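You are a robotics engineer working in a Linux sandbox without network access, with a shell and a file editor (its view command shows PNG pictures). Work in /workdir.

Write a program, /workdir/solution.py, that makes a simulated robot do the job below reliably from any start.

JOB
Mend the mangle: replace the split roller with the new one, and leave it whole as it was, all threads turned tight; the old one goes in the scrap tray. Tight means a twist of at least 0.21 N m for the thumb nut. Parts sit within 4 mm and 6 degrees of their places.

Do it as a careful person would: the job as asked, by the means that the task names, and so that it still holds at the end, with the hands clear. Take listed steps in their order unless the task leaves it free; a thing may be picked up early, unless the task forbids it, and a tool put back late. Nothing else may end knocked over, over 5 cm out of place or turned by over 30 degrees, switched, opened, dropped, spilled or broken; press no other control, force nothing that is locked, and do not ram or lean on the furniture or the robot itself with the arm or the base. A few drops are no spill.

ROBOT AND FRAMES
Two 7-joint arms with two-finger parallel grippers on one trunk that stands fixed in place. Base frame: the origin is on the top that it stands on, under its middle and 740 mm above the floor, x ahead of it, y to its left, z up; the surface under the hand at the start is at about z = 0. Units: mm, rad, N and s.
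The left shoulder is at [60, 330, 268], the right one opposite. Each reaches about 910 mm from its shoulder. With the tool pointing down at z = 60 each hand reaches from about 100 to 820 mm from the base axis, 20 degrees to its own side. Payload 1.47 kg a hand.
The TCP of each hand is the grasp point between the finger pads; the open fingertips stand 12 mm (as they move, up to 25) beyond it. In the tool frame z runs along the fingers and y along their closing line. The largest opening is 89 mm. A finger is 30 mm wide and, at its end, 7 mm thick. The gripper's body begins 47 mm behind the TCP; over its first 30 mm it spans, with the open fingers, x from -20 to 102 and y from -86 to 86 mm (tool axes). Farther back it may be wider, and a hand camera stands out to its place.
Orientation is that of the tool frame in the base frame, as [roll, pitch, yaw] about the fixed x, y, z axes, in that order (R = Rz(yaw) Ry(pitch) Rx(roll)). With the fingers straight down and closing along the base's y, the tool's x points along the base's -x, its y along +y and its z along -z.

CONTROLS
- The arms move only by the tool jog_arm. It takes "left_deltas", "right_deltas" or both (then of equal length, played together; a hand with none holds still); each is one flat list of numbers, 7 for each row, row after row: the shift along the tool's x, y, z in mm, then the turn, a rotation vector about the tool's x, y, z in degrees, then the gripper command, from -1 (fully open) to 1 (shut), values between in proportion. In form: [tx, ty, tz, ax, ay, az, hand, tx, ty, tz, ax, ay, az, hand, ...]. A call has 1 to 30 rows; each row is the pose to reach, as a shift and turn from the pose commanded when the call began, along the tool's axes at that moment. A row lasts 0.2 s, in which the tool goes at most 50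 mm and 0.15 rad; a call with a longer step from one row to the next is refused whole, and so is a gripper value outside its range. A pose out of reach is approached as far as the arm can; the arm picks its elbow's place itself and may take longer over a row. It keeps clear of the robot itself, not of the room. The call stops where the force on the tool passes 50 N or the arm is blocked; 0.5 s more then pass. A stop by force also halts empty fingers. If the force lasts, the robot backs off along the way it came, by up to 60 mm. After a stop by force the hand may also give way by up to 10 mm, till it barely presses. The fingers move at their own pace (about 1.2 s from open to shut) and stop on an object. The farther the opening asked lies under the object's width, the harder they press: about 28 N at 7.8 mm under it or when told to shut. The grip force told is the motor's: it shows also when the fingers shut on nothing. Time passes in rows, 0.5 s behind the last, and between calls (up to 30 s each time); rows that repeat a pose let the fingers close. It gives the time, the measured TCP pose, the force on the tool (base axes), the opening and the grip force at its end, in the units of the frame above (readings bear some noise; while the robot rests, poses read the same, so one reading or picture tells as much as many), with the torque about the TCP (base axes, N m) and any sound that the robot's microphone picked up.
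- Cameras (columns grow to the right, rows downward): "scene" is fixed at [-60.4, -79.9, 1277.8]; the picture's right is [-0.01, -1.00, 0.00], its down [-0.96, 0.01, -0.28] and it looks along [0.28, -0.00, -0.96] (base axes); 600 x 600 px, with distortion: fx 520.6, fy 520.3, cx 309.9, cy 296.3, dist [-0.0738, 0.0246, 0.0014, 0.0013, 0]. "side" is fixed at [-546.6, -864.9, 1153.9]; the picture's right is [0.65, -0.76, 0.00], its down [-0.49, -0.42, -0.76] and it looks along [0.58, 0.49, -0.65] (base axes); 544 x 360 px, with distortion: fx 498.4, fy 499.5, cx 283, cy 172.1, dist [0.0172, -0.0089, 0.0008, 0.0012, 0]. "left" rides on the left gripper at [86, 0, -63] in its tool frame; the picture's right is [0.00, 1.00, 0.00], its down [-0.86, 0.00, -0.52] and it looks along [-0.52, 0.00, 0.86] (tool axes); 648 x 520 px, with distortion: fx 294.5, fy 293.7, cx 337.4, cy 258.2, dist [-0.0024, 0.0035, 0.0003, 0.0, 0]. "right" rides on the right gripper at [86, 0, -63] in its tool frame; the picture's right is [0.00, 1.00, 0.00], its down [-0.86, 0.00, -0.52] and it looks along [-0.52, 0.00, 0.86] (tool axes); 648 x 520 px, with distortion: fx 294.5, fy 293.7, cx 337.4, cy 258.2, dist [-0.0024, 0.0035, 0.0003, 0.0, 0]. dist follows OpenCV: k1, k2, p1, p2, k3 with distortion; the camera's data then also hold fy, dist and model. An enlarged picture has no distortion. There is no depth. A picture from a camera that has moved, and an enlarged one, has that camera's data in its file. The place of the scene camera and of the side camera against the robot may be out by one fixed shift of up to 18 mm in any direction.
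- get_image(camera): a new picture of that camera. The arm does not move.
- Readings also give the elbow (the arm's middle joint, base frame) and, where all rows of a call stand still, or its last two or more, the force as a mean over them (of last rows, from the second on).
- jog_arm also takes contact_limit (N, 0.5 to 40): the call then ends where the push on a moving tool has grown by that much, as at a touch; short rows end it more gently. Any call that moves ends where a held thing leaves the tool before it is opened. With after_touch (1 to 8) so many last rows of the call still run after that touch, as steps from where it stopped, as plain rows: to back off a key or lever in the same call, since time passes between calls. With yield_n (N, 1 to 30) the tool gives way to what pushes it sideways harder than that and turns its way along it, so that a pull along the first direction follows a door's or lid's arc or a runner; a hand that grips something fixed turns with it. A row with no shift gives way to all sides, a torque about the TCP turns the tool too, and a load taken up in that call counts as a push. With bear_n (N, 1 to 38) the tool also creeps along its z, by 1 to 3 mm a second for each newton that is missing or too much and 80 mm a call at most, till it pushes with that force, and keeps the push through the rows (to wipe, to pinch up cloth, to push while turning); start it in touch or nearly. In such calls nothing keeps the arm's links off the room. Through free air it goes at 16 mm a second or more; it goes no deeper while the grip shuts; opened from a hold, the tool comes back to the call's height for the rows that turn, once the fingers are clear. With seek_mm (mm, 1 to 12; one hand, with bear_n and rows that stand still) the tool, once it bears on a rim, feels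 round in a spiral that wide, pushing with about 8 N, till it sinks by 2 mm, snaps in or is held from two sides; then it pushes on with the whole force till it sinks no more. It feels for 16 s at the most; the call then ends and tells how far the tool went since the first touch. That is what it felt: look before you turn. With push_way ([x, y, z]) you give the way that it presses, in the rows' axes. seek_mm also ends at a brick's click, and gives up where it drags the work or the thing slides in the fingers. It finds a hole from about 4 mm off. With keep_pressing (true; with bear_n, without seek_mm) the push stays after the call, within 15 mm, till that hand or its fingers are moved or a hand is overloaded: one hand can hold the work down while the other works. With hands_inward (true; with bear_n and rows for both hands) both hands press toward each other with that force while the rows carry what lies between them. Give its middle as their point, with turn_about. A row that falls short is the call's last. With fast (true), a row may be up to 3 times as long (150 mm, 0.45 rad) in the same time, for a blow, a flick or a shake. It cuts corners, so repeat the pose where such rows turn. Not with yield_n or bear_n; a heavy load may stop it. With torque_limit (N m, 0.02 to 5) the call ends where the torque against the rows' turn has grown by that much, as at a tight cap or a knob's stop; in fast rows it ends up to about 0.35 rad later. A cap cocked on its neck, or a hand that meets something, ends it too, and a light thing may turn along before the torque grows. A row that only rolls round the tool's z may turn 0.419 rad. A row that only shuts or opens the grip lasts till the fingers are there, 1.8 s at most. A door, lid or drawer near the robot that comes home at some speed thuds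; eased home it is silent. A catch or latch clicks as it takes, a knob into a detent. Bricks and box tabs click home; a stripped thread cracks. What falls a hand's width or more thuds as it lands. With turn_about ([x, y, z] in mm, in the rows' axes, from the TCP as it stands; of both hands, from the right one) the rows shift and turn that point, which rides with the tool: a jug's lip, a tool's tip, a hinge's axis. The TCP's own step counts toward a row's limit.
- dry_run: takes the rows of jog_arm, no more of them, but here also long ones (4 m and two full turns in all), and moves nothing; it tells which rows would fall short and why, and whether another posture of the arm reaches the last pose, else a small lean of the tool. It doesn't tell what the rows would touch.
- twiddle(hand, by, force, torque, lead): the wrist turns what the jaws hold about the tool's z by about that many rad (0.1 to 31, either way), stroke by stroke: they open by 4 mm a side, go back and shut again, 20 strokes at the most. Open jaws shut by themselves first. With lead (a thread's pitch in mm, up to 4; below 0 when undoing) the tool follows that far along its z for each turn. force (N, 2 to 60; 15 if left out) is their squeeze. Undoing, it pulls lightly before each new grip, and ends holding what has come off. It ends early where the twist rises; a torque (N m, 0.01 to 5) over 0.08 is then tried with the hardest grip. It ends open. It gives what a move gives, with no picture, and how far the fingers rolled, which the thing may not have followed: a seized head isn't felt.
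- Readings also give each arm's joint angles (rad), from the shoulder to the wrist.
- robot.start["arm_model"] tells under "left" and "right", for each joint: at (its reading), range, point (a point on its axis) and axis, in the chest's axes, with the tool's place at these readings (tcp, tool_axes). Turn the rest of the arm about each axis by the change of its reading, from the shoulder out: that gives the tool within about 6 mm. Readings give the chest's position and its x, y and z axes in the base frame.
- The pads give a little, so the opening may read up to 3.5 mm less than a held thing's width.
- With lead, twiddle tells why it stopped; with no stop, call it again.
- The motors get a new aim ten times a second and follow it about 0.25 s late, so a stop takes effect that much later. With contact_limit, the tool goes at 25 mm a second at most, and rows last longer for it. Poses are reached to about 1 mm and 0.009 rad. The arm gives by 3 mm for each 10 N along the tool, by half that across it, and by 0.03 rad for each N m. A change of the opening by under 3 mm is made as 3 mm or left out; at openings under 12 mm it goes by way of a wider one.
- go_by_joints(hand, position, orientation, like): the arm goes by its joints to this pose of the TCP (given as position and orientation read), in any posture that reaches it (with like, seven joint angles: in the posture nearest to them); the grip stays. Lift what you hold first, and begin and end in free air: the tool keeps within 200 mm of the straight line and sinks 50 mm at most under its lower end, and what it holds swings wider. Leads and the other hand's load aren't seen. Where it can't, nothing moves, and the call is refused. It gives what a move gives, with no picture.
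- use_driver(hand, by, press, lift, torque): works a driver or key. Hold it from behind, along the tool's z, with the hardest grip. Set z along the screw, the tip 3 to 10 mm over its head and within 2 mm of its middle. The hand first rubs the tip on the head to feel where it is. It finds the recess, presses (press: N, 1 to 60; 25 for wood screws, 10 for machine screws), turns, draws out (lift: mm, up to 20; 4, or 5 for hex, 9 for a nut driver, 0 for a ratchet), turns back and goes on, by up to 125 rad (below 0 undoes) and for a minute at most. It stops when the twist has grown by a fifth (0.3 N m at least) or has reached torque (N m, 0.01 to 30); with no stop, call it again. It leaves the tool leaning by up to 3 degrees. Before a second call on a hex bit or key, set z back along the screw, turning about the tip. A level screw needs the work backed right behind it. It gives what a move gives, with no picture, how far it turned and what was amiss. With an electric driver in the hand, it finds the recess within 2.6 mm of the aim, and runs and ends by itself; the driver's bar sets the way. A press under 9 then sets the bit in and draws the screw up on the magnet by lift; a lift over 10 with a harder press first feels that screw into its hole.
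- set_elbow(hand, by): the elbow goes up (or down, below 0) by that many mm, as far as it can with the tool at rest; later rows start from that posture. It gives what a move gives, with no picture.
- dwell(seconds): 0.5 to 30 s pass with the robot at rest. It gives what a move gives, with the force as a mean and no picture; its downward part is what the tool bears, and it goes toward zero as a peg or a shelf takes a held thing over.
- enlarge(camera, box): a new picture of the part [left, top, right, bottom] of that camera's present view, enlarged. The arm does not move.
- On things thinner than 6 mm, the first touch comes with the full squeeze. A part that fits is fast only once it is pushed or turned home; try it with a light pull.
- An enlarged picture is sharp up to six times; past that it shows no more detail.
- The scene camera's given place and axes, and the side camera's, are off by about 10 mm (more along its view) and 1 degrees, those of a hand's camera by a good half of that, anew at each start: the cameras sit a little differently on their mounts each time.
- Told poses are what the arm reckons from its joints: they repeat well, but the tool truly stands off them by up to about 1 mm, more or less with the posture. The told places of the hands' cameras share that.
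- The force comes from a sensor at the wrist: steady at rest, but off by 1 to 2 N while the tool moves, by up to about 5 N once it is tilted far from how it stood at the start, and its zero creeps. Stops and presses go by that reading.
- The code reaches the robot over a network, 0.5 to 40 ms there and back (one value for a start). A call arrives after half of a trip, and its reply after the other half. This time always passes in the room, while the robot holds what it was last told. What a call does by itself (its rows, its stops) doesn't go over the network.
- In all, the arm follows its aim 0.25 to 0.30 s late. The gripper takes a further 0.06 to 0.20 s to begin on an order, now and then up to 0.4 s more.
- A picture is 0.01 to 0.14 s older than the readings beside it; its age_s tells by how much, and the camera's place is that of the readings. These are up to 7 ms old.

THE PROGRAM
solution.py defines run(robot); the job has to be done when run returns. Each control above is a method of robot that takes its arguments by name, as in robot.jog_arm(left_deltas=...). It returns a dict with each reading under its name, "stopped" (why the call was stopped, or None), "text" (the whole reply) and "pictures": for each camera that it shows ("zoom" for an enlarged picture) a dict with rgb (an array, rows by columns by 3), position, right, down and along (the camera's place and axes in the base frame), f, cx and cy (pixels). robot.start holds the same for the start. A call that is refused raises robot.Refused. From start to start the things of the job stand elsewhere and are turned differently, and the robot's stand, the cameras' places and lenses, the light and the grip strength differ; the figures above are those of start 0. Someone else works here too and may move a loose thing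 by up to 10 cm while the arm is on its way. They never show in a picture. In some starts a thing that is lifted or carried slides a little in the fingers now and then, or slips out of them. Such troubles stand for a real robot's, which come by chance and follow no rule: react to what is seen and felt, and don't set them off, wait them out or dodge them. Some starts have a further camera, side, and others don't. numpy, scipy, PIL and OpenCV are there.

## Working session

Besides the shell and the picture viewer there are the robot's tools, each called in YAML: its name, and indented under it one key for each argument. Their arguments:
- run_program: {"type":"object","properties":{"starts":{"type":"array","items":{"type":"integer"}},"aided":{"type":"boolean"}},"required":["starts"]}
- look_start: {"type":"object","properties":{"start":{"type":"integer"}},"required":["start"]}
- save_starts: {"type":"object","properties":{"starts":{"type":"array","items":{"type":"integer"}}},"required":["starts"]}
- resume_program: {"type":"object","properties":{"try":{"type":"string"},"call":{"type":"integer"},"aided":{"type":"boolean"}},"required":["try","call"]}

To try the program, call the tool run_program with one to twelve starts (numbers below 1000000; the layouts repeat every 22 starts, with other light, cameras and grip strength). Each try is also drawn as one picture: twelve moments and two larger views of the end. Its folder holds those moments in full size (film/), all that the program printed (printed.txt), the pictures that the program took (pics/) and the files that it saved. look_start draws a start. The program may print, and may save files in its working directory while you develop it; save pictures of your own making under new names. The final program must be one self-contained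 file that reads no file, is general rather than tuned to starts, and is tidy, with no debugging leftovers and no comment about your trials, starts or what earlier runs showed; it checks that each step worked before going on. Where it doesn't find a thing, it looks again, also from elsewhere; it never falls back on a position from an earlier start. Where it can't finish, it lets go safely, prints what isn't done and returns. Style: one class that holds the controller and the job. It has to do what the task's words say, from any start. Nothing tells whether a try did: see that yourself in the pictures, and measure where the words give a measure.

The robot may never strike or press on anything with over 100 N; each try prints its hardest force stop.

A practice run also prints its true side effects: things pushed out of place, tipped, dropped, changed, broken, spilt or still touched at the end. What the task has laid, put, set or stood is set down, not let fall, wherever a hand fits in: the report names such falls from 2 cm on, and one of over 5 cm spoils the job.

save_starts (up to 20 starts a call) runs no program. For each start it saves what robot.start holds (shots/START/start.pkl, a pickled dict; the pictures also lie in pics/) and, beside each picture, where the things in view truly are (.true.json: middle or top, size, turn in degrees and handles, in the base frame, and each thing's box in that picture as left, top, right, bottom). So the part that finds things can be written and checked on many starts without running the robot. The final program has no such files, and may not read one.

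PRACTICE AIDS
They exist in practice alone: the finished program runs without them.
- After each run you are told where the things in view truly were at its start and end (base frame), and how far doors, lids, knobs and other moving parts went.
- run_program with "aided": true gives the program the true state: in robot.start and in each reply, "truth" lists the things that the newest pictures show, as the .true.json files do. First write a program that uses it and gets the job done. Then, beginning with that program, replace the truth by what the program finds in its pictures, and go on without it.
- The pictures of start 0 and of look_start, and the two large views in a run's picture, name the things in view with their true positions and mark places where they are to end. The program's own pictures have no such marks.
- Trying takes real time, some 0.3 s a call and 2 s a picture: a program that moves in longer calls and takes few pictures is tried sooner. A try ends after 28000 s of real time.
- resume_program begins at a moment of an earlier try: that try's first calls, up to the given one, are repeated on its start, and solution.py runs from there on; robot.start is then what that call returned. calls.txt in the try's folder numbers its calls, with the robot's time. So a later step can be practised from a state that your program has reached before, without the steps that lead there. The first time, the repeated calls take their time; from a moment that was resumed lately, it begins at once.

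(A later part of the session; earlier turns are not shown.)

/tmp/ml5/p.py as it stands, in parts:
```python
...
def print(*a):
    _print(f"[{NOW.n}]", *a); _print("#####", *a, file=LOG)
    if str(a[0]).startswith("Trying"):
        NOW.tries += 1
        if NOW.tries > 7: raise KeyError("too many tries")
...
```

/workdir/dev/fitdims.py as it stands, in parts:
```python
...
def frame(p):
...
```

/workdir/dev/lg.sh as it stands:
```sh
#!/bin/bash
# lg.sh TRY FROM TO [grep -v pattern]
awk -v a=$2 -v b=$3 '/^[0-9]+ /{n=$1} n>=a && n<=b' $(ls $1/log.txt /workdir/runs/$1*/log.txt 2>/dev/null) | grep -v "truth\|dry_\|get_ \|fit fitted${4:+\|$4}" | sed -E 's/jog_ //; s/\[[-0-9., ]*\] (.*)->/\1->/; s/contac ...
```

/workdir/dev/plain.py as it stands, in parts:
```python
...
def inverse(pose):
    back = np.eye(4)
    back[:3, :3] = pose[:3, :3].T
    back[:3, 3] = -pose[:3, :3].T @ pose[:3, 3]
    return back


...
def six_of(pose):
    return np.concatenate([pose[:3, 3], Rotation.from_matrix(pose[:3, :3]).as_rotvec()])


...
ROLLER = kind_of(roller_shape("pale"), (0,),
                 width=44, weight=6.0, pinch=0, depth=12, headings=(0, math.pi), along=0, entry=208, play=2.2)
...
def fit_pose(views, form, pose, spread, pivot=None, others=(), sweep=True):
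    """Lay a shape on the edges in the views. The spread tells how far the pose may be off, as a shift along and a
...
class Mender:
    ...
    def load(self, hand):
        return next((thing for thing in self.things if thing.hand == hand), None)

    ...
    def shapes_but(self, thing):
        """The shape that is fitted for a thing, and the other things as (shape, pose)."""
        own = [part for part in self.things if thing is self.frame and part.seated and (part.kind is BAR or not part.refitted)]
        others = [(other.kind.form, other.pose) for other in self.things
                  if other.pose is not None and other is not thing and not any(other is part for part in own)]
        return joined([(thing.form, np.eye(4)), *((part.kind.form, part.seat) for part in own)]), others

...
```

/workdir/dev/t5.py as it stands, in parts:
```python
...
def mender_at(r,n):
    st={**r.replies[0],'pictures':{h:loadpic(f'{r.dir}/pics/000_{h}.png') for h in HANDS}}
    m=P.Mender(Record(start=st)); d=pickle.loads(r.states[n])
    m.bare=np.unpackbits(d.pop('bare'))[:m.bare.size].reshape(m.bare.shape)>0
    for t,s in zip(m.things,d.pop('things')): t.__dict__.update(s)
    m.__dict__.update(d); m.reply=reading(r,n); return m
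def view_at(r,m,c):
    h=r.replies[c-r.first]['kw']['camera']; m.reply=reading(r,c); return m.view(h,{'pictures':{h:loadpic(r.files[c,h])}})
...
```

```bash
cd /workdir; W=175 dev/lg.sh 018_start101 212 271 "mangle (\|measure_mangle"
```

```text
213 t383 L approach>go 19r -> [326.0,324.4,136.9] (-0.3 -0.3 -175.1) F[-0.2,-0.4,-0.4] T[0.07,-0.05,0.0] w40.7 
 find first bearing block True 150 [214] (326.8 324.2 -0.0 | 0.0 0.0 95.7) was (328.0 324.0 0.0 | 0.0 0.0 94.7) shares [0.79,0.78,0.64]
216 t385 L take>move 2r -> [326.7,324.6,101.5] (-0.3 -0.4 -174.2) F[-0.9,0.0,-0.4] T[0.03,-0.14,0.0] w40.7 
217 t387 L take>move 10r {'cl': 5} -> [327.1,324.1,56.5] (-0.3 -0.3 -174.2) F[-0.6,-0.3,-0.1] T[0.07,-0.1,0.0] w40.7 
 fit has_stayed BLOCK [218] (327.1 323.4 0.2 | -0.0 0.4 94.3) moved [-0.75 -0.2 0.2 ] [ 0. 0.42 -1.4 ] share 0.87 n 191
219 t389 L take>grip 1r -> [327.2,324.1,56.6] (-0.2 0.3 -174.2) F[-0.35,-0.15,-0.4] T[0.04,-0.12,-0.01] w29.3 
220 t390 L rise>move 3r -> [326.6,324.2,115.7] (-0.2 0.0 -174.1) F[-0.5,-0.2,-1.8] T[0.03,-0.1,0.0] w29.3 
222 t393 L carry>go 9r -> [259.3,127.9,310.8] (0.1 0.2 154.8) F[-0.5,-0.2,-1.7] T[0.05,-0.09,0.0] w29.3 
 fit measure_load BLOCK [223] (259.6 127.7 254.0 | -0.1 0.2 64.9) moved [ 0.05 -0.14 -0.79] [0.04 0.13 0.12] share 0.87 n 124
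 fit measure_load BLOCK [223] (259.9 127.5 253.2 | 0.7 0.3 64.9) moved [ 0.01 -0.49 -1.6 ] [0.88 0.19 0.11] share 0.88 n 121
 fit measure_load BLOCK [223] (259.9 127.5 253.2 | 0.7 0.3 64.9) moved [ 0.01 -0.5 -1.61] [0.88 0.2 0.11] share 0.88 n 121
224 t394 L feel_in>move 1r -> [259.5,128.3,309.9] (0.1 0.2 154.8) F[-0.7,-0.2,-1.5] T[0.05,-0.11,0.0] w29.3 
225 t395 L feel_in>move 4r -> [259.9,127.8,261.2] (-0.1 0.1 154.6) F[-0.3,-0.1,-1.5] T[0.03,-0.06,-0.01] w29.3 
226 t400 L feel_in>lower 28r {'cl': 4} -> [260.5,127.8,197.9] (-0.1 0.1 154.6) F[-0.5,0.5,-0.5] T[0.03,-0.1,0.01] w29.3 STOP 23
227 t401 L feel_in>move 1r -> [259.8,128.5,199.2] (-0.1 0.2 154.6) F[1.2,-3.1,-2.4] T[0.03,-0.08,0.0] w29.3 
228 t402 L feel_in>lower 9r {'cl': 8} -> [260.0,128.2,198.0] (-0.2 0.1 154.6) F[-0.6,-0.3,0.3] T[0.12,-0.02,0.01] w29.3 STOP 5 
229 t403 L feel_in>move 1r -> [260.0,128.3,198.4] (0.1 -0.1 154.6) F[-0.4,-3.7,-3.0] T[-0.01,-0.18,0.02] w29.3 
230 t404 L feel_in>lower 9r {'cl': 8} -> [260.3,128.2,198.1] (0.1 -0.2 154.6) F[-0.9,-0.3,-0.1] T[0.08,-0.06,0.02] w29.3 STOP 5 
231 t405 L feel_in>move 1r -> [259.7,127.9,198.5] (-0.6 0.1 154.6) F[0.0,-1.6,-2.4] T[0.0,-0.12,0.01] w29.3 
232 t407 L feel_in>lower 9r {'cl': 8} -> [260.2,127.8,197.5] (-0.6 0.0 154.6) F[-0.9,-0.4,-0.5] T[0.08,-0.08,0.0] w29.3 STOP 5 
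233 t407 L feel_in>move 1r -> [259.6,128.0,198.4] (0.1 0.1 154.6) F[2.5,-0.8,-2.1] T[0.03,-0.18,0.0] w29.3 
234 t409 L feel_in>lower 9r {'cl': 8} -> [259.6,127.9,198.4] (-0.0 0.1 154.6) F[2.4,0.4,-0.9] T[0.08,-0.16,0.0] w29.3 STOP 4 
235 t409 L feel_in>move 1r -> [259.8,127.9,198.8] (0.2 -0.1 154.6) F[0.6,-0.9,-1.9] T[0.08,-0.05,0.01] w29.3 
236 t411 L feel_in>lower 10r {'cl': 8} -> [260.3,127.8,198.1] (0.1 -0.2 154.6) F[-0.3,0.5,-1.0] T[0.09,-0.09,0.0] w29.3 STOP 5 
237 t414 L rise>move 14r {'cl': 9.3} -> [260.2,128.4,264.2] (0.2 -0.1 154.6) F[-0.8,-0.4,-1.7] T[0.08,-0.12,-0.01] w29.3 
238 t415 L rise>move 2r -> [258.9,127.9,310.5] (0.1 -0.2 154.5) F[-0.7,0.0,-2.0] T[0.01,-0.12,0.0] w29.3 
240 t417 L carry>go 3r -> [259.2,128.1,311.0] (-0.1 0.3 154.6) F[-1.0,-0.3,-1.6] T[0.06,-0.15,0.0] w29.3 
 fit measure_load BLOCK [241] (259.6 128.1 254.3 | -0.3 0.0 64.7) moved [ 0.06 -0.12 -0.72] [0.03 0.11 0.13] share 0.86 n 123
 fit measure_load BLOCK [241] (260.0 127.9 253.4 | 0.6 0.1 64.7) moved [ 0.01 -0.5 -1.55] [0.84 0.19 0.13] share 0.88 n 121
 fit measure_load BLOCK [241] (260.0 127.9 253.4 | 0.6 0.1 64.7) moved [ 0.01 -0.5 -1.56] [0.84 0.19 0.13] share 0.88 n 121
242 t418 L feel_in>move 1r -> [259.4,127.9,309.5] (-0.1 0.3 154.6) F[-0.9,-0.2,-1.6] T[0.05,-0.14,0.0] w29.3 
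243 t419 L feel_in>move 4r -> [259.8,127.7,261.0] (-0.2 0.1 154.4) F[-0.4,-0.2,-1.6] T[0.05,-0.07,0.0] w29.3 
244 t424 L feel_in>lower 28r {'cl': 4} -> [260.1,127.5,198.4] (-0.2 0.1 154.3) F[-0.4,0.6,-0.9] T[0.03,-0.12,0.01] w29.3 STOP 22
245 t425 L feel_in>move 1r -> [259.6,127.6,199.1] (-0.2 0.1 154.4) F[0.2,-0.2,-1.7] T[0.01,-0.13,0.01] w29.3 
246 t426 L feel_in>lower 10r {'cl': 8} -> [260.2,127.9,198.0] (-0.2 0.1 154.3) F[-0.8,0.3,0.2] T[0.03,-0.07,0.0] w29.3 STOP 5 
247 t427 L feel_in>move 1r -> [259.9,128.0,198.5] (-0.1 0.1 154.3) F[-0.5,-0.3,-1.7] T[0.0,-0.07,0.0] w29.3 
248 t428 L feel_in>lower 9r {'cl': 8} -> [260.3,127.9,198.1] (0.1 -0.4 154.3) F[-1.2,-0.5,-0.4] T[0.03,-0.11,0.01] w29.3 STOP 5 
249 t429 L feel_in>move 1r -> [260.0,128.2,198.4] (-0.2 0.1 154.4) F[-0.7,-0.4,-1.8] T[0.03,-0.09,0.0] w29.3 
250 t431 L feel_in>lower 9r {'cl': 8} -> [260.3,127.8,197.7] (-0.2 0.1 154.4) F[-1.3,-0.1,-0.7] T[0.11,-0.15,0.02] w29.3 STOP 5 
251 t431 L feel_in>move 1r -> [259.6,127.8,198.5] (-0.2 0.2 154.4) F[1.7,-1.3,-2.5] T[0.08,-0.18,0.02] w29.3 
252 t433 L feel_in>lower 9r {'cl': 8} -> [259.7,127.7,198.3] (-0.2 0.1 154.3) F[-0.2,0.4,-0.5] T[0.05,-0.11,0.0] w29.3 STOP 5 
253 t434 L feel_in>move 1r -> [259.6,127.6,198.9] (-0.1 0.1 154.4) F[-0.2,-0.8,-2.3] T[0.04,-0.16,0.01] w29.3 
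254 t435 L feel_in>lower 10r {'cl': 8} -> [260.0,127.7,198.1] (-0.2 0.1 154.3) F[0.0,0.6,-1.1] T[0.09,-0.05,0.0] w29.3 STOP 5 
255 t438 L rise>move 14r {'cl': 9.3} -> [259.7,128.5,263.6] (-0.2 0.1 154.3) F[-0.7,-0.2,-1.9] T[0.04,-0.1,0.0] w29.3 
256 t439 L rise>move 2r -> [259.2,128.0,310.3] (-0.2 0.0 154.3) F[-0.8,-0.5,-1.7] T[0.08,-0.14,0.01] w29.3 
 fit measure_load BLOCK [257] (259.4 128.2 253.6 | 0.0 -0.1 64.4) moved [ 0.06 -0.13 -0.73] [0.03 0.11 0.13] share 0.85 n 123
 fit measure_load BLOCK [257] (259.7 128.0 252.9 | 0.8 -0.1 64.4) moved [ 0.04 -0.43 -1.43] [0.78 0.15 0.13] share 0.87 n 122
 fit measure_load BLOCK [257] (259.7 128.0 252.8 | 0.8 -0.1 64.4) moved [ 0.06 -0.47 -1.49] [0.82 0.15 0.11] share 0.87 n 121
258 t440 L feel_in>move 1r -> [260.4,129.0,310.2] (-0.2 0.1 154.4) F[-0.7,-0.2,-1.5] T[0.06,-0.12,0.0] w29.3 
259 t441 L feel_in>move 4r -> [259.9,129.2,261.0] (0.2 0.1 154.4) F[-0.6,-0.3,-1.5] T[0.08,-0.1,-0.01] w29.3 
260 t446 L feel_in>lower 28r {'cl': 4} -> [260.4,128.1,198.2] (0.2 0.0 154.4) F[-1.3,0.0,-0.1] T[0.04,-0.14,0.0] w29.3 STOP 23
261 t447 L feel_in>move 1r -> [260.1,128.0,199.0] (-0.3 -0.1 154.4) F[0.5,-1.5,-2.1] T[0.02,-0.14,0.02] w29.3 
262 t449 L feel_in>lower 10r {'cl': 8} -> [259.7,128.2,197.7] (-0.3 0.0 154.5) F[-1.0,-0.1,-0.1] T[0.06,-0.11,0.02] w29.3 STOP 5 
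263 t450 L feel_in>move 1r -> [259.5,128.4,198.0] (-0.1 0.2 154.5) F[0.4,-4.3,-3.2] T[-0.03,-0.11,0.04] w29.3 
264 t451 L feel_in>lower 9r {'cl': 8} -> [259.8,128.2,197.7] (-0.2 0.0 154.5) F[-0.6,-0.6,0.1] T[0.07,-0.07,0.01] w29.3 STOP 5 
265 t452 L feel_in>move 1r -> [259.6,128.3,197.9] (-0.2 0.1 154.5) F[0.4,-1.3,-2.3] T[0.0,-0.14,0.01] w29.3 
266 t453 L feel_in>lower 9r {'cl': 8} -> [259.9,128.2,196.7] (-0.3 0.1 154.5) F[0.2,-0.9,-2.5] T[0.07,-0.17,0.02] w29.3 STOP 5 
267 t454 L feel_in>move 1r -> [259.8,128.3,197.0] (-0.0 0.2 154.5) F[3.2,-1.8,-5.5] T[0.19,-0.39,0.01] w29.3 
268 t456 L feel_in>lower 9r {'cl': 8} -> [259.9,128.2,190.8] (0.1 0.1 154.5) F[-0.5,0.1,0.2] T[0.03,-0.07,0.0] w29.3 STOP 9 
269 t458 L let_go>grip 1r -> [258.9,128.4,190.9] (0.1 0.1 154.5) F[-0.32,-0.27,-0.54] T[0.06,-0.08,0.0] w40.7 
270 t459 L let_go>move 3r -> [259.5,129.0,271.1] (0.2 0.1 154.5) F[-1.0,0.5,-0.5] T[-0.06,-0.13,-0.01] w40.7 
 fit sits BLOCK [271] (259.7 128.6 133.3 | -0.0 -0.0 65.5) moved [ 0.82 0.17 -0.42] [-0.01 -0.05 0.87] share 0.72 n 116
 fit sits BLOCK [271] (260.8 128.6 130.9 | 0.2 -0.8 64.8) moved [ 1.33 -0.9 -2.87] [ 0.23 -0.81 0.23] share 0.87 n 142
##### Done: put back the first bearing block.
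```

```bash
cd /workdir; W=175 dev/lg.sh 018_start103 208 247 "mangle (\|measure_mangle"; echo;  W=175 dev/lg.sh 018_start106 224 259 "mangle (\|measure_mangle"
```

```text
 fit has_stayed BLOCK [208] (327.8 -612.6 -0.0 | 0.0 -0.2 -100.6) moved [ 0.49 0.02 -0.01] [ 0. -0.2 -0.14] share 0.87 n 192
209 t400 R take>grip 1r -> [328.6,-612.2,56.1] (-0.0 -0.2 -10.6) F[-0.11,0.01,0.09] T[0.03,-0.01,0.0] w29.1 
210 t402 R rise>move 4r -> [328.1,-612.3,116.5] (-0.0 -0.3 -10.6) F[-0.2,0.0,-1.6] T[0.0,-0.01,-0.02] w29.1 
212 t406 R carry>go 17r -> [229.3,-209.0,310.0] (0.1 0.0 19.6) F[-0.3,0.2,-1.3] T[-0.02,-0.02,-0.02] w29.1 
 fit measure_load BLOCK [213] (227.9 -209.5 253.2 | 0.0 -0.1 -70.6) moved [ 0.08 -1.52 -0.8 ] [ 0.01 -0.17 -0.15] share 0.78 n 121
 fit measure_load BLOCK [213] (227.3 -209.7 252.0 | 1.1 -0.1 -70.4) moved [ 0.13 -2.12 -2. ] [ 1.11 -0.22 -0.04] share 0.81 n 121
 fit measure_load BLOCK [213] (227.3 -209.8 252.0 | 1.1 -0.1 -70.4) moved [ 0.13 -2.15 -2.04] [ 1.13 -0.21 -0.03] share 0.81 n 121
214 t407 R feel_in>move 1r -> [231.7,-209.3,312.0] (0.1 0.0 19.5) F[-0.5,-0.1,-1.6] T[0.02,-0.05,-0.01] w29.1 
215 t409 R feel_in>move 4r -> [231.0,-209.4,262.1] (-0.0 0.0 19.6) F[0.0,0.3,-1.2] T[-0.04,0.0,-0.01] w29.1 
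216 t414 R feel_in>lower 28r {'cl': 4} -> [231.4,-208.9,198.2] (-0.0 0.0 19.6) F[-0.1,-0.3,0.2] T[-0.04,0.02,-0.01] w29.1 STOP 23
217 t414 R feel_in>move 1r -> [231.2,-209.3,198.9] (0.6 0.0 19.5) F[-0.2,0.0,-1.3] T[0.01,-0.01,-0.01] w29.1 
218 t416 R feel_in>lower 9r {'cl': 8} -> [231.5,-209.3,198.4] (0.5 0.0 19.5) F[-0.2,-0.5,0.2] T[-0.02,-0.02,-0.02] w29.1 STOP 5 
219 t417 R feel_in>move 1r -> [230.6,-208.2,199.0] (0.0 0.0 19.5) F[-0.3,-0.1,-1.5] T[0.02,-0.02,-0.01] w29.1 
220 t418 R feel_in>lower 9r {'cl': 8} -> [230.9,-208.2,198.7] (0.0 0.0 19.5) F[-0.5,-0.6,0.1] T[-0.01,-0.04,0.0] w29.1 STOP 4 
221 t419 R feel_in>move 1r -> [231.4,-209.3,199.4] (0.0 0.0 19.5) F[-0.2,0.2,-1.2] T[-0.01,-0.01,-0.01] w29.1 
222 t420 R feel_in>lower 9r {'cl': 8} -> [231.4,-209.5,197.7] (0.0 0.0 19.5) F[-0.6,0.2,0.0] T[-0.06,-0.04,-0.01] w29.1 STOP 5 
223 t421 R feel_in>move 1r -> [230.6,-209.6,198.3] (0.5 0.0 19.5) F[-0.2,0.2,-1.6] T[0.0,-0.06,0.0] w29.1 
224 t423 R feel_in>lower 9r {'cl': 8} -> [231.1,-209.5,198.0] (0.4 0.1 19.5) F[-0.9,0.1,0.1] T[-0.06,-0.01,-0.02] w29.1 STOP 5 
225 t424 R feel_in>move 1r -> [231.1,-209.5,198.5] (0.5 0.0 19.5) F[-0.4,0.4,-1.5] T[0.0,-0.03,-0.02] w29.1 
226 t425 R feel_in>lower 9r {'cl': 8} -> [231.2,-209.4,197.6] (-0.1 0.1 19.5) F[-1.0,0.1,0.4] T[-0.07,-0.02,-0.01] w29.1 STOP 5 
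227 t428 R rise>move 14r {'cl': 9.3} -> [230.5,-209.9,264.0] (-0.0 0.0 19.5) F[-0.4,0.0,-1.7] T[-0.01,-0.04,-0.01] w29.1 
228 t430 R rise>move 2r -> [231.0,-209.9,311.1] (-0.0 0.0 19.5) F[-0.3,0.1,-1.3] T[-0.02,-0.02,-0.02] w29.1 
230 t431 R carry>go 3r -> [231.5,-208.5,310.2] (0.5 0.1 19.5) F[-0.4,-0.1,-1.4] T[0.01,-0.05,-0.02] w29.1 
 fit measure_load BLOCK [231] (229.8 -208.5 253.4 | -0.1 0.5 -70.7) moved [-0.13 -1.48 -0.76] [-0.01 -0.04 -0.13] share 0.78 n 120
 fit measure_load BLOCK [231] (229.2 -208.7 252.2 | 0.8 0.4 -70.5) moved [-0.07 -2.18 -1.98] [ 0.93 -0.09 -0.03] share 0.86 n 121
 fit measure_load BLOCK [231] (229.1 -208.7 252.2 | 0.8 0.4 -70.5) moved [-0.07 -2.19 -2. ] [ 0.94 -0.09 -0.03] share 0.86 n 121
232 t432 R feel_in>move 1r -> [232.4,-208.2,311.7] (0.5 0.6 19.5) F[-0.1,0.3,-1.1] T[-0.05,-0.01,-0.01] w29.1 
233 t433 R feel_in>move 4r -> [232.3,-208.4,262.2] (-0.0 0.7 19.5) F[-0.3,0.3,-1.0] T[-0.04,-0.02,0.0] w29.1 
234 t436 R feel_in>lower 27r {'cl': 4} -> [232.3,-208.6,250.9] (-0.0 0.6 19.5) F[-0.2,0.5,-1.3] T[-0.07,-0.01,-0.01] w29.1 STOP 8 
235 t436 R feel_in>move 1r -> [232.5,-208.6,252.1] (-0.0 1.1 19.5) F[-0.3,0.3,-1.2] T[-0.03,-0.04,-0.01] w29.1 
236 t441 R feel_in>lower 25r {'cl': 8} -> [231.7,-208.8,197.9] (-0.1 1.1 19.5) F[-1.0,-0.6,-0.1] T[-0.03,0.02,0.0] w29.1 STOP 20
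237 t442 R feel_in>move 1r -> [231.8,-209.1,197.9] (0.3 1.3 19.5) F[-2.7,-1.6,-1.2] T[-0.05,0.02,0.0] w29.1 
238 t443 R feel_in>lower 8r {'cl': 8} -> [231.8,-209.2,197.8] (0.4 1.2 19.5) F[-0.6,-0.6,0.0] T[-0.02,0.01,-0.01] w29.1 STOP 4 
239 t444 R feel_in>move 1r -> [231.6,-208.7,197.9] (-0.2 0.8 19.5) F[-1.9,-1.9,-0.7] T[-0.13,0.0,0.0] w29.1 
240 t445 R feel_in>lower 8r {'cl': 8} -> [231.6,-208.8,197.8] (-0.1 0.6 19.5) F[-0.4,-0.4,0.3] T[-0.04,-0.04,-0.01] w29.1 STOP 5 
241 t446 R feel_in>move 1r -> [231.7,-208.9,198.3] (0.4 1.2 19.5) F[-0.1,0.0,-1.3] T[0.01,0.01,-0.01] w29.1 
242 t448 R feel_in>lower 8r {'cl': 8} -> [231.8,-209.0,197.9] (0.4 1.2 19.5) F[-0.3,-0.5,0.0] T[0.0,0.0,0.0] w29.1 STOP 4 
243 t448 R feel_in>move 1r -> [231.6,-209.3,198.4] (-0.1 0.7 19.5) F[0.0,-0.2,-1.3] T[0.03,0.01,-0.01] w29.1 
244 t450 R feel_in>lower 8r {'cl': 8} -> [231.7,-209.1,190.5] (-0.1 0.6 19.5) F[-1.5,-1.7,4.4] T[-0.02,0.05,0.0] w29.1 
245 t452 R let_go>grip 1r -> [231.7,-209.1,190.5] (-0.1 0.7 19.5) F[-0.11,0.1,0.07] T[-0.04,0.0,0.0] w40.9 
246 t453 R let_go>move 3r -> [231.1,-209.6,268.3] (-0.1 0.5 19.5) F[0.0,0.0,-0.2] T[0.0,0.02,-0.01] w40.9 
 fit sits BLOCK [247] (230.6 -209.9 133.9 | -0.0 -0.1 -70.8) moved [ 0.6 -0.03 0.01] [-0.02 -0.07 -0.16] share 0.98 n 134
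 fit sits BLOCK [247] (230.4 -210.2 134.3 | -1.0 -0.4 -70.6) moved [ 0.84 -0.38 0.45] [-1.01 -0.44 0.02] share 0.97 n 137
##### Done: put back the second bearing block.

225 t400 R carry>go 30r -> [352.9,-371.3,334.2] (0.0 0.1 65.5) F[0.3,-0.3,-1.7] T[0.02,0.06,0.01] w29.1 TEXT head pan,tilt: [-0.236,1.126]
226 t404 R carry>go 17r -> [302.4,-277.2,310.6] (-0.1 0.1 -170.8) F[0.4,-0.1,-1.6] T[0.02,0.07,0.0] w29.1 TEXT head pan,tilt: [-0.236,1.126]
 fit measure_load BLOCK [227] (302.1 -277.0 253.9 | 0.1 0.1 -80.8) moved [-0.15 -0.41 -0.67] [-0. 0. 0.02] share 0.80 n 124
 fit measure_load BLOCK [227] (302.4 -277.0 253.2 | -0.4 -0.0 -80.7) moved [-0.13 -0.1 -1.36] [-0.49 -0.09 0.05] share 0.85 n 123
 fit measure_load BLOCK [227] (302.4 -277.0 253.2 | -0.4 -0.0 -80.7) moved [-0.13 -0.09 -1.36] [-0.48 -0.1 0.05] share 0.85 n 123
228 t406 R feel_in>move 3r -> [206.2,-216.7,310.8] (0.0 0.2 -170.9) F[0.7,-0.6,-1.4] T[0.11,0.1,0.01] w29.1 TEXT head pan,tilt: [-0.236,1.126]
229 t407 R feel_in>move 4r -> [206.4,-216.4,262.0] (-0.1 0.2 -170.9) F[0.3,-0.2,-1.5] T[0.02,0.05,0.01] w29.1 TEXT head pan,tilt: [-0.236,1.126]
230 t412 R feel_in>lower 28r {'cl': 4} -> [206.5,-216.4,198.6] (0.0 0.1 -170.9) F[0.2,-0.8,-0.1] T[0.0,0.04,0.01] w29.1 STOP 22
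231 t413 R feel_in>move 1r -> [206.2,-216.6,199.3] (0.0 0.1 -170.9) F[0.3,-0.2,-1.3] T[0.03,0.04,0.01] w29.1 TEXT head pan,tilt: [-0.236,1.126]
232 t414 R feel_in>lower 9r {'cl': 8} -> [206.5,-216.6,198.2] (0.0 0.1 -170.9) F[-0.1,-0.7,-0.2] T[-0.04,0.04,0.01] w29.1 STOP 4 
233 t415 R feel_in>move 1r -> [206.4,-216.0,198.9] (-0.1 -0.4 -170.9) F[0.5,-1.4,-1.4] T[-0.06,-0.01,-0.01] w29.1 TEXT head pan,tilt: [-0.236,1.126]
234 t416 R feel_in>lower 9r {'cl': 8} -> [206.5,-216.2,198.7] (-0.2 -0.4 -170.9) F[-0.1,-0.9,0.1] T[-0.01,0.04,0.01] w29.1 STOP 4 
235 t417 R feel_in>move 1r -> [206.2,-217.0,199.6] (0.1 0.3 -170.9) F[-0.1,0.2,-1.2] T[-0.02,0.0,0.01] w29.1 TEXT head pan,tilt: [-0.236,1.126]
236 t419 R feel_in>lower 9r {'cl': 8} -> [206.6,-216.7,198.1] (0.2 0.2 -170.9) F[-0.4,-1.0,-0.2] T[-0.05,0.03,0.02] w29.1 STOP 5 
237 t420 R feel_in>move 1r -> [206.0,-216.6,198.8] (0.1 0.3 -170.9) F[2.6,1.3,-1.8] T[0.01,-0.01,-0.02] w29.1 TEXT head pan,tilt: [-0.236,1.126]
238 t421 R feel_in>lower 9r {'cl': 8} -> [206.2,-216.9,198.3] (-0.1 -0.1 -170.9) F[0.4,-0.5,-0.1] T[-0.02,0.01,0.0] w29.1 STOP 5 
239 t422 R feel_in>move 1r -> [206.2,-216.9,198.7] (-0.1 -0.1 -170.9) F[0.5,0.2,-1.7] T[-0.02,-0.01,0.0] w29.1 TEXT head pan,tilt: [-0.236,1.126]
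240 t423 R feel_in>lower 9r {'cl': 8} -> [206.5,-217.0,198.1] (0.0 -0.1 -170.9) F[0.0,-0.9,-0.5] T[-0.05,0.02,0.01] w29.1 STOP 5 
241 t427 R rise>move 14r {'cl': 9.3} -> [206.0,-217.2,263.7] (-0.1 -0.1 -170.9) F[0.1,0.2,-1.7] T[-0.04,0.02,0.0] w29.1 TEXT head pan,tilt: [-0.236,1.126]
242 t428 R rise>move 2r -> [205.7,-216.9,310.7] (-0.1 -0.1 -170.9) F[0.1,0.2,-1.5] T[-0.03,0.03,0.0] w29.1 TEXT head pan,tilt: [-0.236,1.126]
244 t429 R carry>go 3r -> [206.3,-217.3,310.7] (0.1 0.3 -170.9) F[0.1,0.1,-1.6] T[-0.03,0.03,0.0] w29.1 TEXT head pan,tilt: [-0.236,1.126]
 fit measure_load BLOCK [245] (206.2 -217.5 254.1 | 0.3 -0.2 -80.9) moved [ 0.11 -0.42 -0.58] [-0.01 -0.09 0.01] share 0.85 n 124
 fit measure_load BLOCK [245] (206.4 -217.5 253.6 | -0.1 -0.2 -80.9) moved [ 0.11 -0.19 -1.07] [-0.38 -0.08 0.01] share 0.88 n 123
 fit measure_load BLOCK [245] (206.4 -217.5 253.6 | -0.1 -0.2 -80.9) moved [ 0.11 -0.18 -1.08] [-0.38 -0.07 0.01] share 0.88 n 123
246 t430 R feel_in>move 1r -> [206.3,-217.3,310.7] (0.1 0.3 -170.9) F[0.1,0.1,-1.5] T[-0.01,0.02,0.0] w29.1 TEXT head pan,tilt: [-0.236,1.126]
247 t432 R feel_in>move 4r -> [205.7,-216.4,261.8] (0.1 0.3 -170.9) F[0.2,0.0,-1.3] T[0.0,0.03,0.01] w29.1 TEXT head pan,tilt: [-0.236,1.126]
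248 t437 R feel_in>lower 27r {'cl': 4} -> [206.6,-216.5,198.3] (-0.1 -0.1 -170.9) F[0.0,-0.6,-0.4] T[-0.05,0.03,0.01] w29.1 STOP 23
249 t437 R feel_in>move 1r -> [206.5,-216.6,199.1] (-0.1 -0.1 -170.9) F[0.0,0.0,-1.4] T[0.0,0.0,0.01] w29.1 TEXT head pan,tilt: [-0.236,1.126]
250 t439 R feel_in>lower 9r {'cl': 8} -> [207.1,-216.9,198.1] (-0.1 -0.2 -170.9) F[0.6,-1.0,-0.5] T[-0.04,0.05,0.0] w29.1 STOP 4 
251 t440 R feel_in>move 1r -> [206.0,-216.4,199.4] (0.1 0.3 -170.9) F[1.1,-0.1,-1.7] T[0.02,0.03,0.0] w29.1 TEXT head pan,tilt: [-0.236,1.126]
252 t441 R feel_in>lower 9r {'cl': 8} -> [206.4,-216.6,198.2] (0.2 0.3 -170.9) F[0.3,-1.1,-0.3] T[-0.02,0.09,0.01] w29.1 STOP 5 
253 t442 R feel_in>move 1r -> [207.1,-217.0,198.8] (-0.6 0.0 -170.9) F[0.3,0.2,-1.4] T[-0.03,0.05,0.0] w29.1 TEXT head pan,tilt: [-0.236,1.126]
254 t443 R feel_in>lower 9r {'cl': 8} -> [206.7,-217.6,197.9] (-0.6 0.0 -170.9) F[-0.1,0.0,0.2] T[-0.05,0.04,0.0] w29.1 STOP 5 
255 t444 R feel_in>move 1r -> [206.2,-217.4,198.5] (-0.1 0.0 -170.9) F[2.8,0.0,-1.8] T[-0.03,0.0,-0.01] w29.1 TEXT head pan,tilt: [-0.236,1.126]
256 t446 R feel_in>lower 9r {'cl': 8} -> [206.4,-217.6,190.8] (-0.1 -0.1 -170.9) F[0.8,0.0,0.5] T[0.0,-0.02,0.0] w29.1 STOP 9 
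257 t448 R let_go>grip 1r -> [206.4,-217.6,190.7] (-0.1 -0.1 -170.9) F[0.29,-0.01,-0.04] T[0.0,0.03,0.0] w40.9 TEXT head pan,tilt: [-0.236,1.126]
258 t449 R let_go>move 3r -> [204.8,-217.7,271.2] (0.1 0.2 -170.9) F[0.2,0.0,-0.2] T[0.0,0.03,-0.01] w40.9 TEXT head pan,tilt: [-0.236,1.126]
 fit sits BLOCK [259] (204.6 -216.9 134.0 | 0.0 -0.0 -80.5) moved [ 0.05 -1.66 -0.05] [ 0.02 -0.03 0.22] share 0.75 n 128
 fit sits BLOCK [259] (204.4 -218.1 135.1 | 0.5 -1.3 -82.2) moved [ 1.18 -2.14 1. ] [ 0.51 -1.27 -1.46] share 0.83 n 120
##### Done: put back the second bearing block.
```

```bash
cd /workdir; cat > dev/t10.py <<'E'
import sys,warnings,re; warnings.simplefilter('ignore'); sys.path.insert(0,'/workdir/dev')
from t5 import *
for name in sys.argv[1:]:
    r=load(name); log=open(r.dir+'/log.txt').read().split('\n')
    fs=[f for f in r.fits if f['name']=='ROLLER' and f['who']=='<genexpr>' or f['name']=='ROLLER' and f['who']=='sits']
    if not fs: continue
    c=fs[-1]['n']; m=mender_at(r,c); v=view_at(r,m,c); seat=fs[-1]['guess']
    fit=fit_pose([v],ROLLER.form,seat,[3,1,1,.002,.002,.002],seat,m.shapes_but(m.new)[1])
    fr=m.frame.pose; sign=np.sign(seat[:3,0]@fr[:3,0])
    out=f'{name} roller x {sign*six_of(inverse(seat)@fit.pose)[0]:+.1f} share {fit.share:.2f}'
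    # block insertions
    cur=[]
    for l in log:
        if 'feel_in>lower' in l: cur.append(float(re.search(r'-> \[[-\d.]+, [-\d.]+, ([-\d.]+)',l).group(1)))
        if l.startswith('##### Done'):
            if 'back the' in l and 'block' in l: out+=f"  {'+x' if 'first' in l else '-x'} block: {len(cur)} {cur[:2]}"
            if 'new roller' in l: out+=f" roller lowers {cur}"
            cur=[]
    print(out)
E
python3 dev/t10.py 018_start101 018_start103 018_start104 018_start106 018_start107 018_start108 018_start109 017_start6 017_start7 017_start2 016_start4 2>&1 | tail -12
```

```text
018_start101 roller x +0.9 share 0.81 roller lowers [141.3]  -x block: 1 [190.3]  +x block: 17 [197.9, 198.0]
018_start103 roller x -0.9 share 0.80 roller lowers [211.4, 168.4, 140.9]  -x block: 12 [198.2, 198.4]  +x block: 2 [226.2, 190.3]
018_start104 roller x +0.0 share 0.81 roller lowers [141.1]  -x block: 1 [190.6]  +x block: 1 [190.7]
018_start106 roller x +0.5 share 0.94 roller lowers [213.1, 211.6, 212.6, 212.5, 140.6]  -x block: 11 [198.6, 198.2]  +x block: 1 [190.5]
018_start107 roller x +1.7 share 0.88 roller lowers [213.9, 213.2, 213.5, 213.3, 210.9, 211.1, 211.9, 210.9, 178.2, 140.2]  -x block: 1 [194.4]  +x block: 3 [197.6, 190.4]
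018_start108 roller x -1.2 share 0.90 roller lowers [141.3]  -x block: 9 [196.7, 196.7]  +x block: 2 [250.6, 190.2]
018_start109 roller x +1.6 share 0.92 roller lowers [212.5, 209.2, 207.7, 142.7, 140.3]  -x block: 1 [190.6]  +x block: 4 [198.1, 196.9]
017_start6 roller x +0.6 share 0.72 roller lowers [221.1, 196.1, 192.4, 192.4, 199.4, 141.6]  -x block: 1 [191.1]  +x block: 26 [232.9, 198.0]
```

```bash
cd /workdir; W=175 dev/lg.sh 018_start104 172 210 "mangle (\|measure_mangle"; echo;  W=175 dev/lg.sh 018_start107 236 267 "mangle (\|measure_mangle"
```

```text
173 t330 R step_aside>go 25r -> [251.1,-578.8,451.2] (0.0 0.0 -99.7) F[0.1,0.1,-0.5] T[-0.02,0.0,0.0] w56.1 
175 t332 L go>change_posture 1r -> [250.0,579.3,450.1] (-0.2 -0.2 99.9) F[-0.14,-0.11,0.19] T[0.0,-0.03,0.02] w56.1 
176 t335 L go_b go>change_posture -> [545.6,143.7,369.9] (25.7 -21.8 -99.4) F[0.3,-0.3,0.5] T[0.05,0.06,0.0] w56.1 
178 t338 L approach>go 10r -> [806.7,45.3,141.0] (26.0 -21.3 -99.5) F[0.2,-0.2,0.6] T[0.03,0.05,0.01] w56.1 
 find new roller True 150 [179] (850.0 50.0 34.1 | -0.0 -0.3 90.1) was (853.8 52.3 30.9 | -0.0 -0.2 90.7) shares [0.89,0.54,0.39]
181 t340 L take>move 3r -> [824.8,95.4,91.9] (26.3 -21.3 -100.4) F[0.0,-0.6,0.1] T[0.08,-0.01,0.06] w56.1 
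182 t343 L take>move 10r {'cl': 5} -> [844.6,92.3,49.2] (26.3 -21.3 -100.4) F[0.6,-0.6,0.3] T[0.07,0.08,0.01] w56.1 
 fit has_stayed ROLLER [183] (849.8 49.6 34.0 | -0.0 0.1 90.1) moved [-0.32 0.17 -0.05] [-0.01 0.36 0.02] share 0.99 n 94
184 t346 L take>grip 1r -> [844.3,92.2,48.4] (26.2 -21.3 -100.4) F[0.05,-0.25,0.22] T[0.02,0.05,0.02] w43.7 
185 t347 L rise>move 3r -> [844.2,93.2,108.0] (26.1 -21.1 -100.4) F[0.5,-0.6,-5.1] T[0.27,0.1,0.01] w43.7 
187 t352 L carry>go 20r -> [441.5,287.1,96.6] (0.2 -23.9 -165.6) F[0.6,0.7,-6.1] T[-0.06,-0.13,0.04] w43.7 
 fit measure_load ROLLER [188] (400.8 276.7 81.2 | -0.2 0.0 14.5) moved [ 0.55 0.17 -0.5 ] [0. 0.12 0.05] share 0.95 n 75
 fit measure_load ROLLER [188] (400.2 276.5 81.0 | -0.2 0.5 14.6) moved [-0.12 0.17 -0.72] [-0.01 0.58 0.06] share 0.97 n 77
 fit measure_load ROLLER [188] (400.3 276.6 81.0 | -0.2 0.5 14.6) moved [ 0.02 0.17 -0.73] [-0.01 0.58 0.06] share 0.97 n 77
189 t354 L set_down>move 3r -> [440.6,287.1,48.9] (-0.1 -23.8 -165.4) F[0.8,0.7,-6.0] T[-0.05,-0.09,0.04] w43.7 
190 t356 L set_down>lower 12r {'cl': 3} -> [440.6,286.4,38.5] (-0.2 -23.9 -165.4) F[0.6,0.4,-5.8] T[-0.03,-0.14,0.05] w43.7 STOP 9 
191 t357 L let_go>grip 1r -> [440.7,286.4,38.6] (-0.1 -23.8 -165.4) F[0.79,0.63,-1.59] T[-0.12,0.1,0.04] w55.5 
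192 t358 L let_go>move 3r -> [440.1,286.4,118.4] (-0.1 -23.7 -165.4) F[0.6,0.9,-0.4] T[-0.14,0.11,0.05] w55.5 
194 t360 L approach>go 5r -> [341.8,260.8,113.8] (0.1 -0.2 -165.3) F[-0.1,0.0,0.3] T[-0.03,-0.02,0.01] w55.5 
 find new roller True 150 [195] (399.7 276.3 22.2 | -0.0 0.2 14.7) was (400.0 276.0 22.0 | 0.0 0.0 14.6) shares [0.91,0.77]
197 t362 L take>move 3r -> [400.1,276.1,82.0] (-0.0 -0.3 -165.4) F[0.1,0.2,-0.2] T[-0.06,0.0,0.02] w55.5 
198 t364 L take>move 10r {'cl': 5} -> [399.8,276.5,34.3] (-0.0 -0.3 -165.3) F[-0.1,0.0,0.1] T[-0.01,-0.03,0.02] w55.5 
 fit has_stayed ROLLER [199] (399.8 276.7 22.1 | -0.0 0.1 14.7) moved [ 0.25 0.35 -0.12] [-0.01 -0.1 -0.01] share 0.95 n 107
200 t366 L take>grip 1r -> [399.3,276.5,34.3] (-0.0 -0.2 -165.3) F[-0.35,0.09,0.9] T[0.24,-0.72,0.15] w43.7 
201 t368 L rise>move 4r -> [399.2,276.5,94.3] (0.0 -0.4 -165.3) F[-0.3,-0.3,-5.4] T[0.02,-0.04,0.01] w43.7 
203 t371 L carry>go 12r -> [430.4,-49.3,288.5] (0.1 -0.1 -165.3) F[0.0,-0.2,-5.6] T[0.0,-0.02,0.01] w43.7 
 fit measure_load ROLLER [204] (430.6 -49.1 276.5 | -0.1 0.1 14.7) moved [ 0.24 0.2 -0. ] [-0.01 -0. -0.03] share 0.98 n 99
 fit measure_load ROLLER [204] (430.6 -49.1 276.5 | -0.1 0.1 14.7) moved [ 0.25 0.2 -0. ] [-0.01 -0.01 -0.03] share 0.98 n 99
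 fit measure_load ROLLER [204] (430.6 -49.1 276.5 | -0.1 0.1 14.7) moved [ 0.25 0.2 -0. ] [-0.01 -0.01 -0.03] share 0.98 n 99
205 t373 L feel_in>move 2r -> [483.1,-113.2,288.2] (0.1 -0.1 -165.3) F[0.0,-0.3,-5.2] T[0.03,-0.02,0.03] w43.7 
206 t374 L feel_in>move 5r -> [482.5,-113.0,223.3] (0.1 -0.1 -165.3) F[-0.2,-0.1,-5.1] T[0.0,-0.03,0.01] w43.7 
207 t381 L feel_in>lower 30r {'cl': 4} -> [482.2,-113.5,141.1] (0.1 -0.1 -165.3) F[-0.4,-0.2,-4.5] T[0.01,-0.1,0.02] w43.7 STOP 30
208 t383 L let_go>grip 1r -> [482.3,-113.5,141.0] (0.1 -0.1 -165.3) F[-0.27,-0.02,-0.76] T[-0.01,-0.03,0.02] w56.1 
209 t385 L let_go>move 3r -> [481.9,-114.3,220.0] (0.1 -0.1 -165.3) F[0.0,-0.3,-0.2] T[0.02,0.01,0.01] w56.1 
 fit sits ROLLER [210] (482.4 -113.7 128.4 | 0.0 0.1 14.7) moved [ 0.05 -0.12 -0.27] [0. 0.08 0.08] share 0.79 n 175
 fit sits ROLLER [210] (482.4 -113.7 128.3 | 0.1 0.1 14.7) moved [ 0.05 -0.12 -0.38] [0.07 0.09 0.08] share 0.79 n 175
##### Done: put in the new roller.

236 t384 R carry>go 17r -> [133.6,-162.3,287.9] (-0.3 -0.2 -71.6) F[0.3,0.5,-5.2] T[-0.08,0.04,0.0] w43.7 
 fit measure_load ROLLER [237] (133.7 -162.3 276.2 | -0.3 -0.2 -71.8) moved [0. 0.16 0.26] [-0. -0. -0.17] share 0.96 n 96
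 fit measure_load ROLLER [237] (133.7 -162.4 276.2 | -0.3 -0.2 -71.8) moved [0.05 0.15 0.28] [-0. 0. -0.17] share 0.96 n 96
 fit measure_load ROLLER [237] (133.8 -162.6 276.2 | -0.3 -0.2 -71.8) moved [0.25 0.15 0.28] [-0. 0. -0.17] share 0.95 n 96
238 t386 R feel_in>move 2r -> [195.2,-104.7,288.2] (-0.0 0.1 -71.0) F[-0.5,0.2,-5.1] T[-0.02,-0.06,0.01] w43.7 
239 t387 R feel_in>move 5r -> [195.4,-105.2,223.3] (0.1 0.1 -71.0) F[0.1,0.2,-5.3] T[-0.03,0.01,0.01] w43.7 
240 t389 R feel_in>lower 30r {'cl': 4} -> [194.8,-105.0,213.9] (-0.0 0.1 -71.4) F[0.3,0.4,-5.5] T[-0.06,0.04,0.0] w43.7 STOP 7 
241 t390 R feel_in>move 1r -> [194.8,-104.9,214.0] (-0.0 0.1 -71.4) F[0.1,0.4,-5.5] T[-0.06,0.03,0.0] w43.7 
242 t391 R feel_in>lower 29r {'cl': 8} -> [194.6,-105.1,213.2] (-0.0 0.1 -71.4) F[0.0,0.5,-5.6] T[-0.07,0.01,0.02] w43.7 STOP 5 
243 t392 R feel_in>move 1r -> [194.7,-104.9,213.3] (-0.1 0.1 -71.3) F[-2.1,-1.2,-5.2] T[-0.08,0.02,-0.01] w43.7 
244 t393 R feel_in>lower 29r {'cl': 8} -> [194.7,-104.9,213.5] (0.0 0.1 -71.4) F[0.2,0.4,-5.6] T[-0.06,0.03,0.01] w43.7 STOP 4 
245 t394 R feel_in>move 1r -> [194.7,-104.6,214.4] (0.2 -0.3 -71.3) F[-0.1,0.3,-5.2] T[0.0,0.08,0.06] w43.7 
246 t395 R feel_in>lower 29r {'cl': 8} -> [194.3,-104.9,213.3] (0.1 -0.3 -71.2) F[-0.2,-0.4,-5.4] T[-0.02,0.07,0.09] w43.7 STOP 5 
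247 t396 R feel_in>move 1r -> [194.3,-105.0,213.8] (-0.1 0.2 -71.7) F[-0.1,0.6,-5.3] T[-0.07,0.03,0.02] w43.7 
248 t398 R feel_in>lower 29r {'cl': 8} -> [193.4,-105.0,210.9] (-0.1 0.1 -71.2) F[0.5,0.3,-5.8] T[-0.04,0.07,0.01] w43.7 STOP 6 
249 t398 R feel_in>move 1r -> [193.6,-105.0,210.9] (-0.3 0.1 -71.2) F[-4.0,0.4,-5.4] T[-0.06,0.04,0.0] w43.7 
250 t400 R feel_in>lower 27r {'cl': 8} -> [193.6,-105.1,211.1] (-0.1 0.1 -71.2) F[0.1,0.1,-5.5] T[-0.01,0.01,0.0] w43.7 STOP 4 
251 t401 R feel_in>move 1r -> [193.7,-105.2,211.3] (-0.1 0.0 -71.1) F[-3.5,-0.1,-4.5] T[0.1,0.15,0.05] w43.7 
252 t402 R feel_in>lower 27r {'cl': 8} -> [194.0,-105.0,211.9] (-0.0 -0.3 -71.0) F[-2.3,-2.0,-3.9] T[0.05,0.07,0.14] w43.7 STOP 4 
253 t403 R rise>move 3r {'cl': 14.0} -> [195.3,-104.8,223.8] (0.1 -0.4 -71.3) F[0.3,0.3,-5.7] T[-0.05,0.04,0.0] w43.7 
254 t404 R rise>move 3r -> [195.0,-105.5,288.1] (0.1 -0.4 -71.3) F[0.2,0.2,-5.7] T[-0.03,0.01,0.0] w43.7 
256 t406 R carry>go 4r -> [275.3,-114.7,287.7] (0.1 0.3 -71.6) F[0.1,0.6,-5.5] T[-0.1,0.03,0.02] w43.7 
 fit measure_load ROLLER [257] (275.3 -114.6 276.0 | 0.1 0.2 -71.8) moved [-0. 0.05 0.25] [-0. -0.19 -0.17] share 0.89 n 96
 fit measure_load ROLLER [257] (275.4 -114.6 275.9 | 0.1 0.1 -71.8) moved [0.02 0.06 0.19] [ 0. -0.29 -0.18] share 0.89 n 96
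 fit measure_load ROLLER [257] (275.4 -114.7 275.9 | 0.1 0.1 -71.8) moved [0.1 0.06 0.19] [ 0. -0.29 -0.18] share 0.89 n 96
258 t407 R feel_in>move 2r -> [191.0,-106.6,286.9] (0.1 0.3 -71.6) F[0.6,0.4,-6.3] T[-0.07,0.08,0.01] w43.7 
259 t408 R feel_in>move 5r -> [191.5,-105.9,222.9] (0.1 0.3 -71.6) F[0.2,0.5,-5.5] T[-0.08,0.02,0.01] w43.7 
260 t411 R feel_in>lower 30r {'cl': 4} -> [191.3,-105.7,210.9] (0.2 0.0 -71.5) F[1.7,1.2,-6.6] T[-0.14,-0.03,-0.08] w43.7 STOP 8 
261 t411 R feel_in>move 1r -> [191.9,-105.7,211.9] (-0.0 0.4 -71.6) F[1.6,1.1,-5.3] T[-0.09,-0.04,0.23] w43.7 
262 t415 R feel_in>lower 27r {'cl': 8} -> [191.9,-105.9,178.2] (-0.0 0.2 -71.5) F[2.7,1.3,-7.1] T[0.01,-0.02,0.02] w43.7 STOP 14
263 t415 R feel_in>move 1r -> [192.0,-106.3,179.7] (0.0 0.4 -71.5) F[4.5,0.2,-7.5] T[0.01,-0.08,0.2] w43.7 
264 t420 R feel_in>lower 19r {'cl': 8} -> [191.8,-105.9,140.2] (-0.1 0.3 -71.5) F[0.6,0.7,-5.7] T[-0.02,0.03,0.07] w43.7 STOP 19
265 t421 R let_go>grip 1r -> [191.9,-105.9,140.2] (-0.1 0.3 -71.5) F[0.16,0.29,-1.19] T[-0.08,0.01,0.01] w56.1 
266 t422 R let_go>move 3r -> [191.6,-106.0,220.6] (0.1 0.5 -71.6) F[0.6,0.7,-0.2] T[-0.1,0.07,0.01] w56.1 
 fit sits ROLLER [267] (191.8 -104.5 128.8 | -0.0 -0.0 108.5) moved [ 1.61 0.44 -0.04] [-0. -0.05 -0.02] share 0.88 n 152
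 fit sits ROLLER [267] (191.8 -104.5 128.6 | -0.0 -0.1 108.5) moved [ 1.61 0.44 -0.16] [-0.03 -0.14 -0.02] share 0.88 n 152
##### Done: put in the new roller.
```

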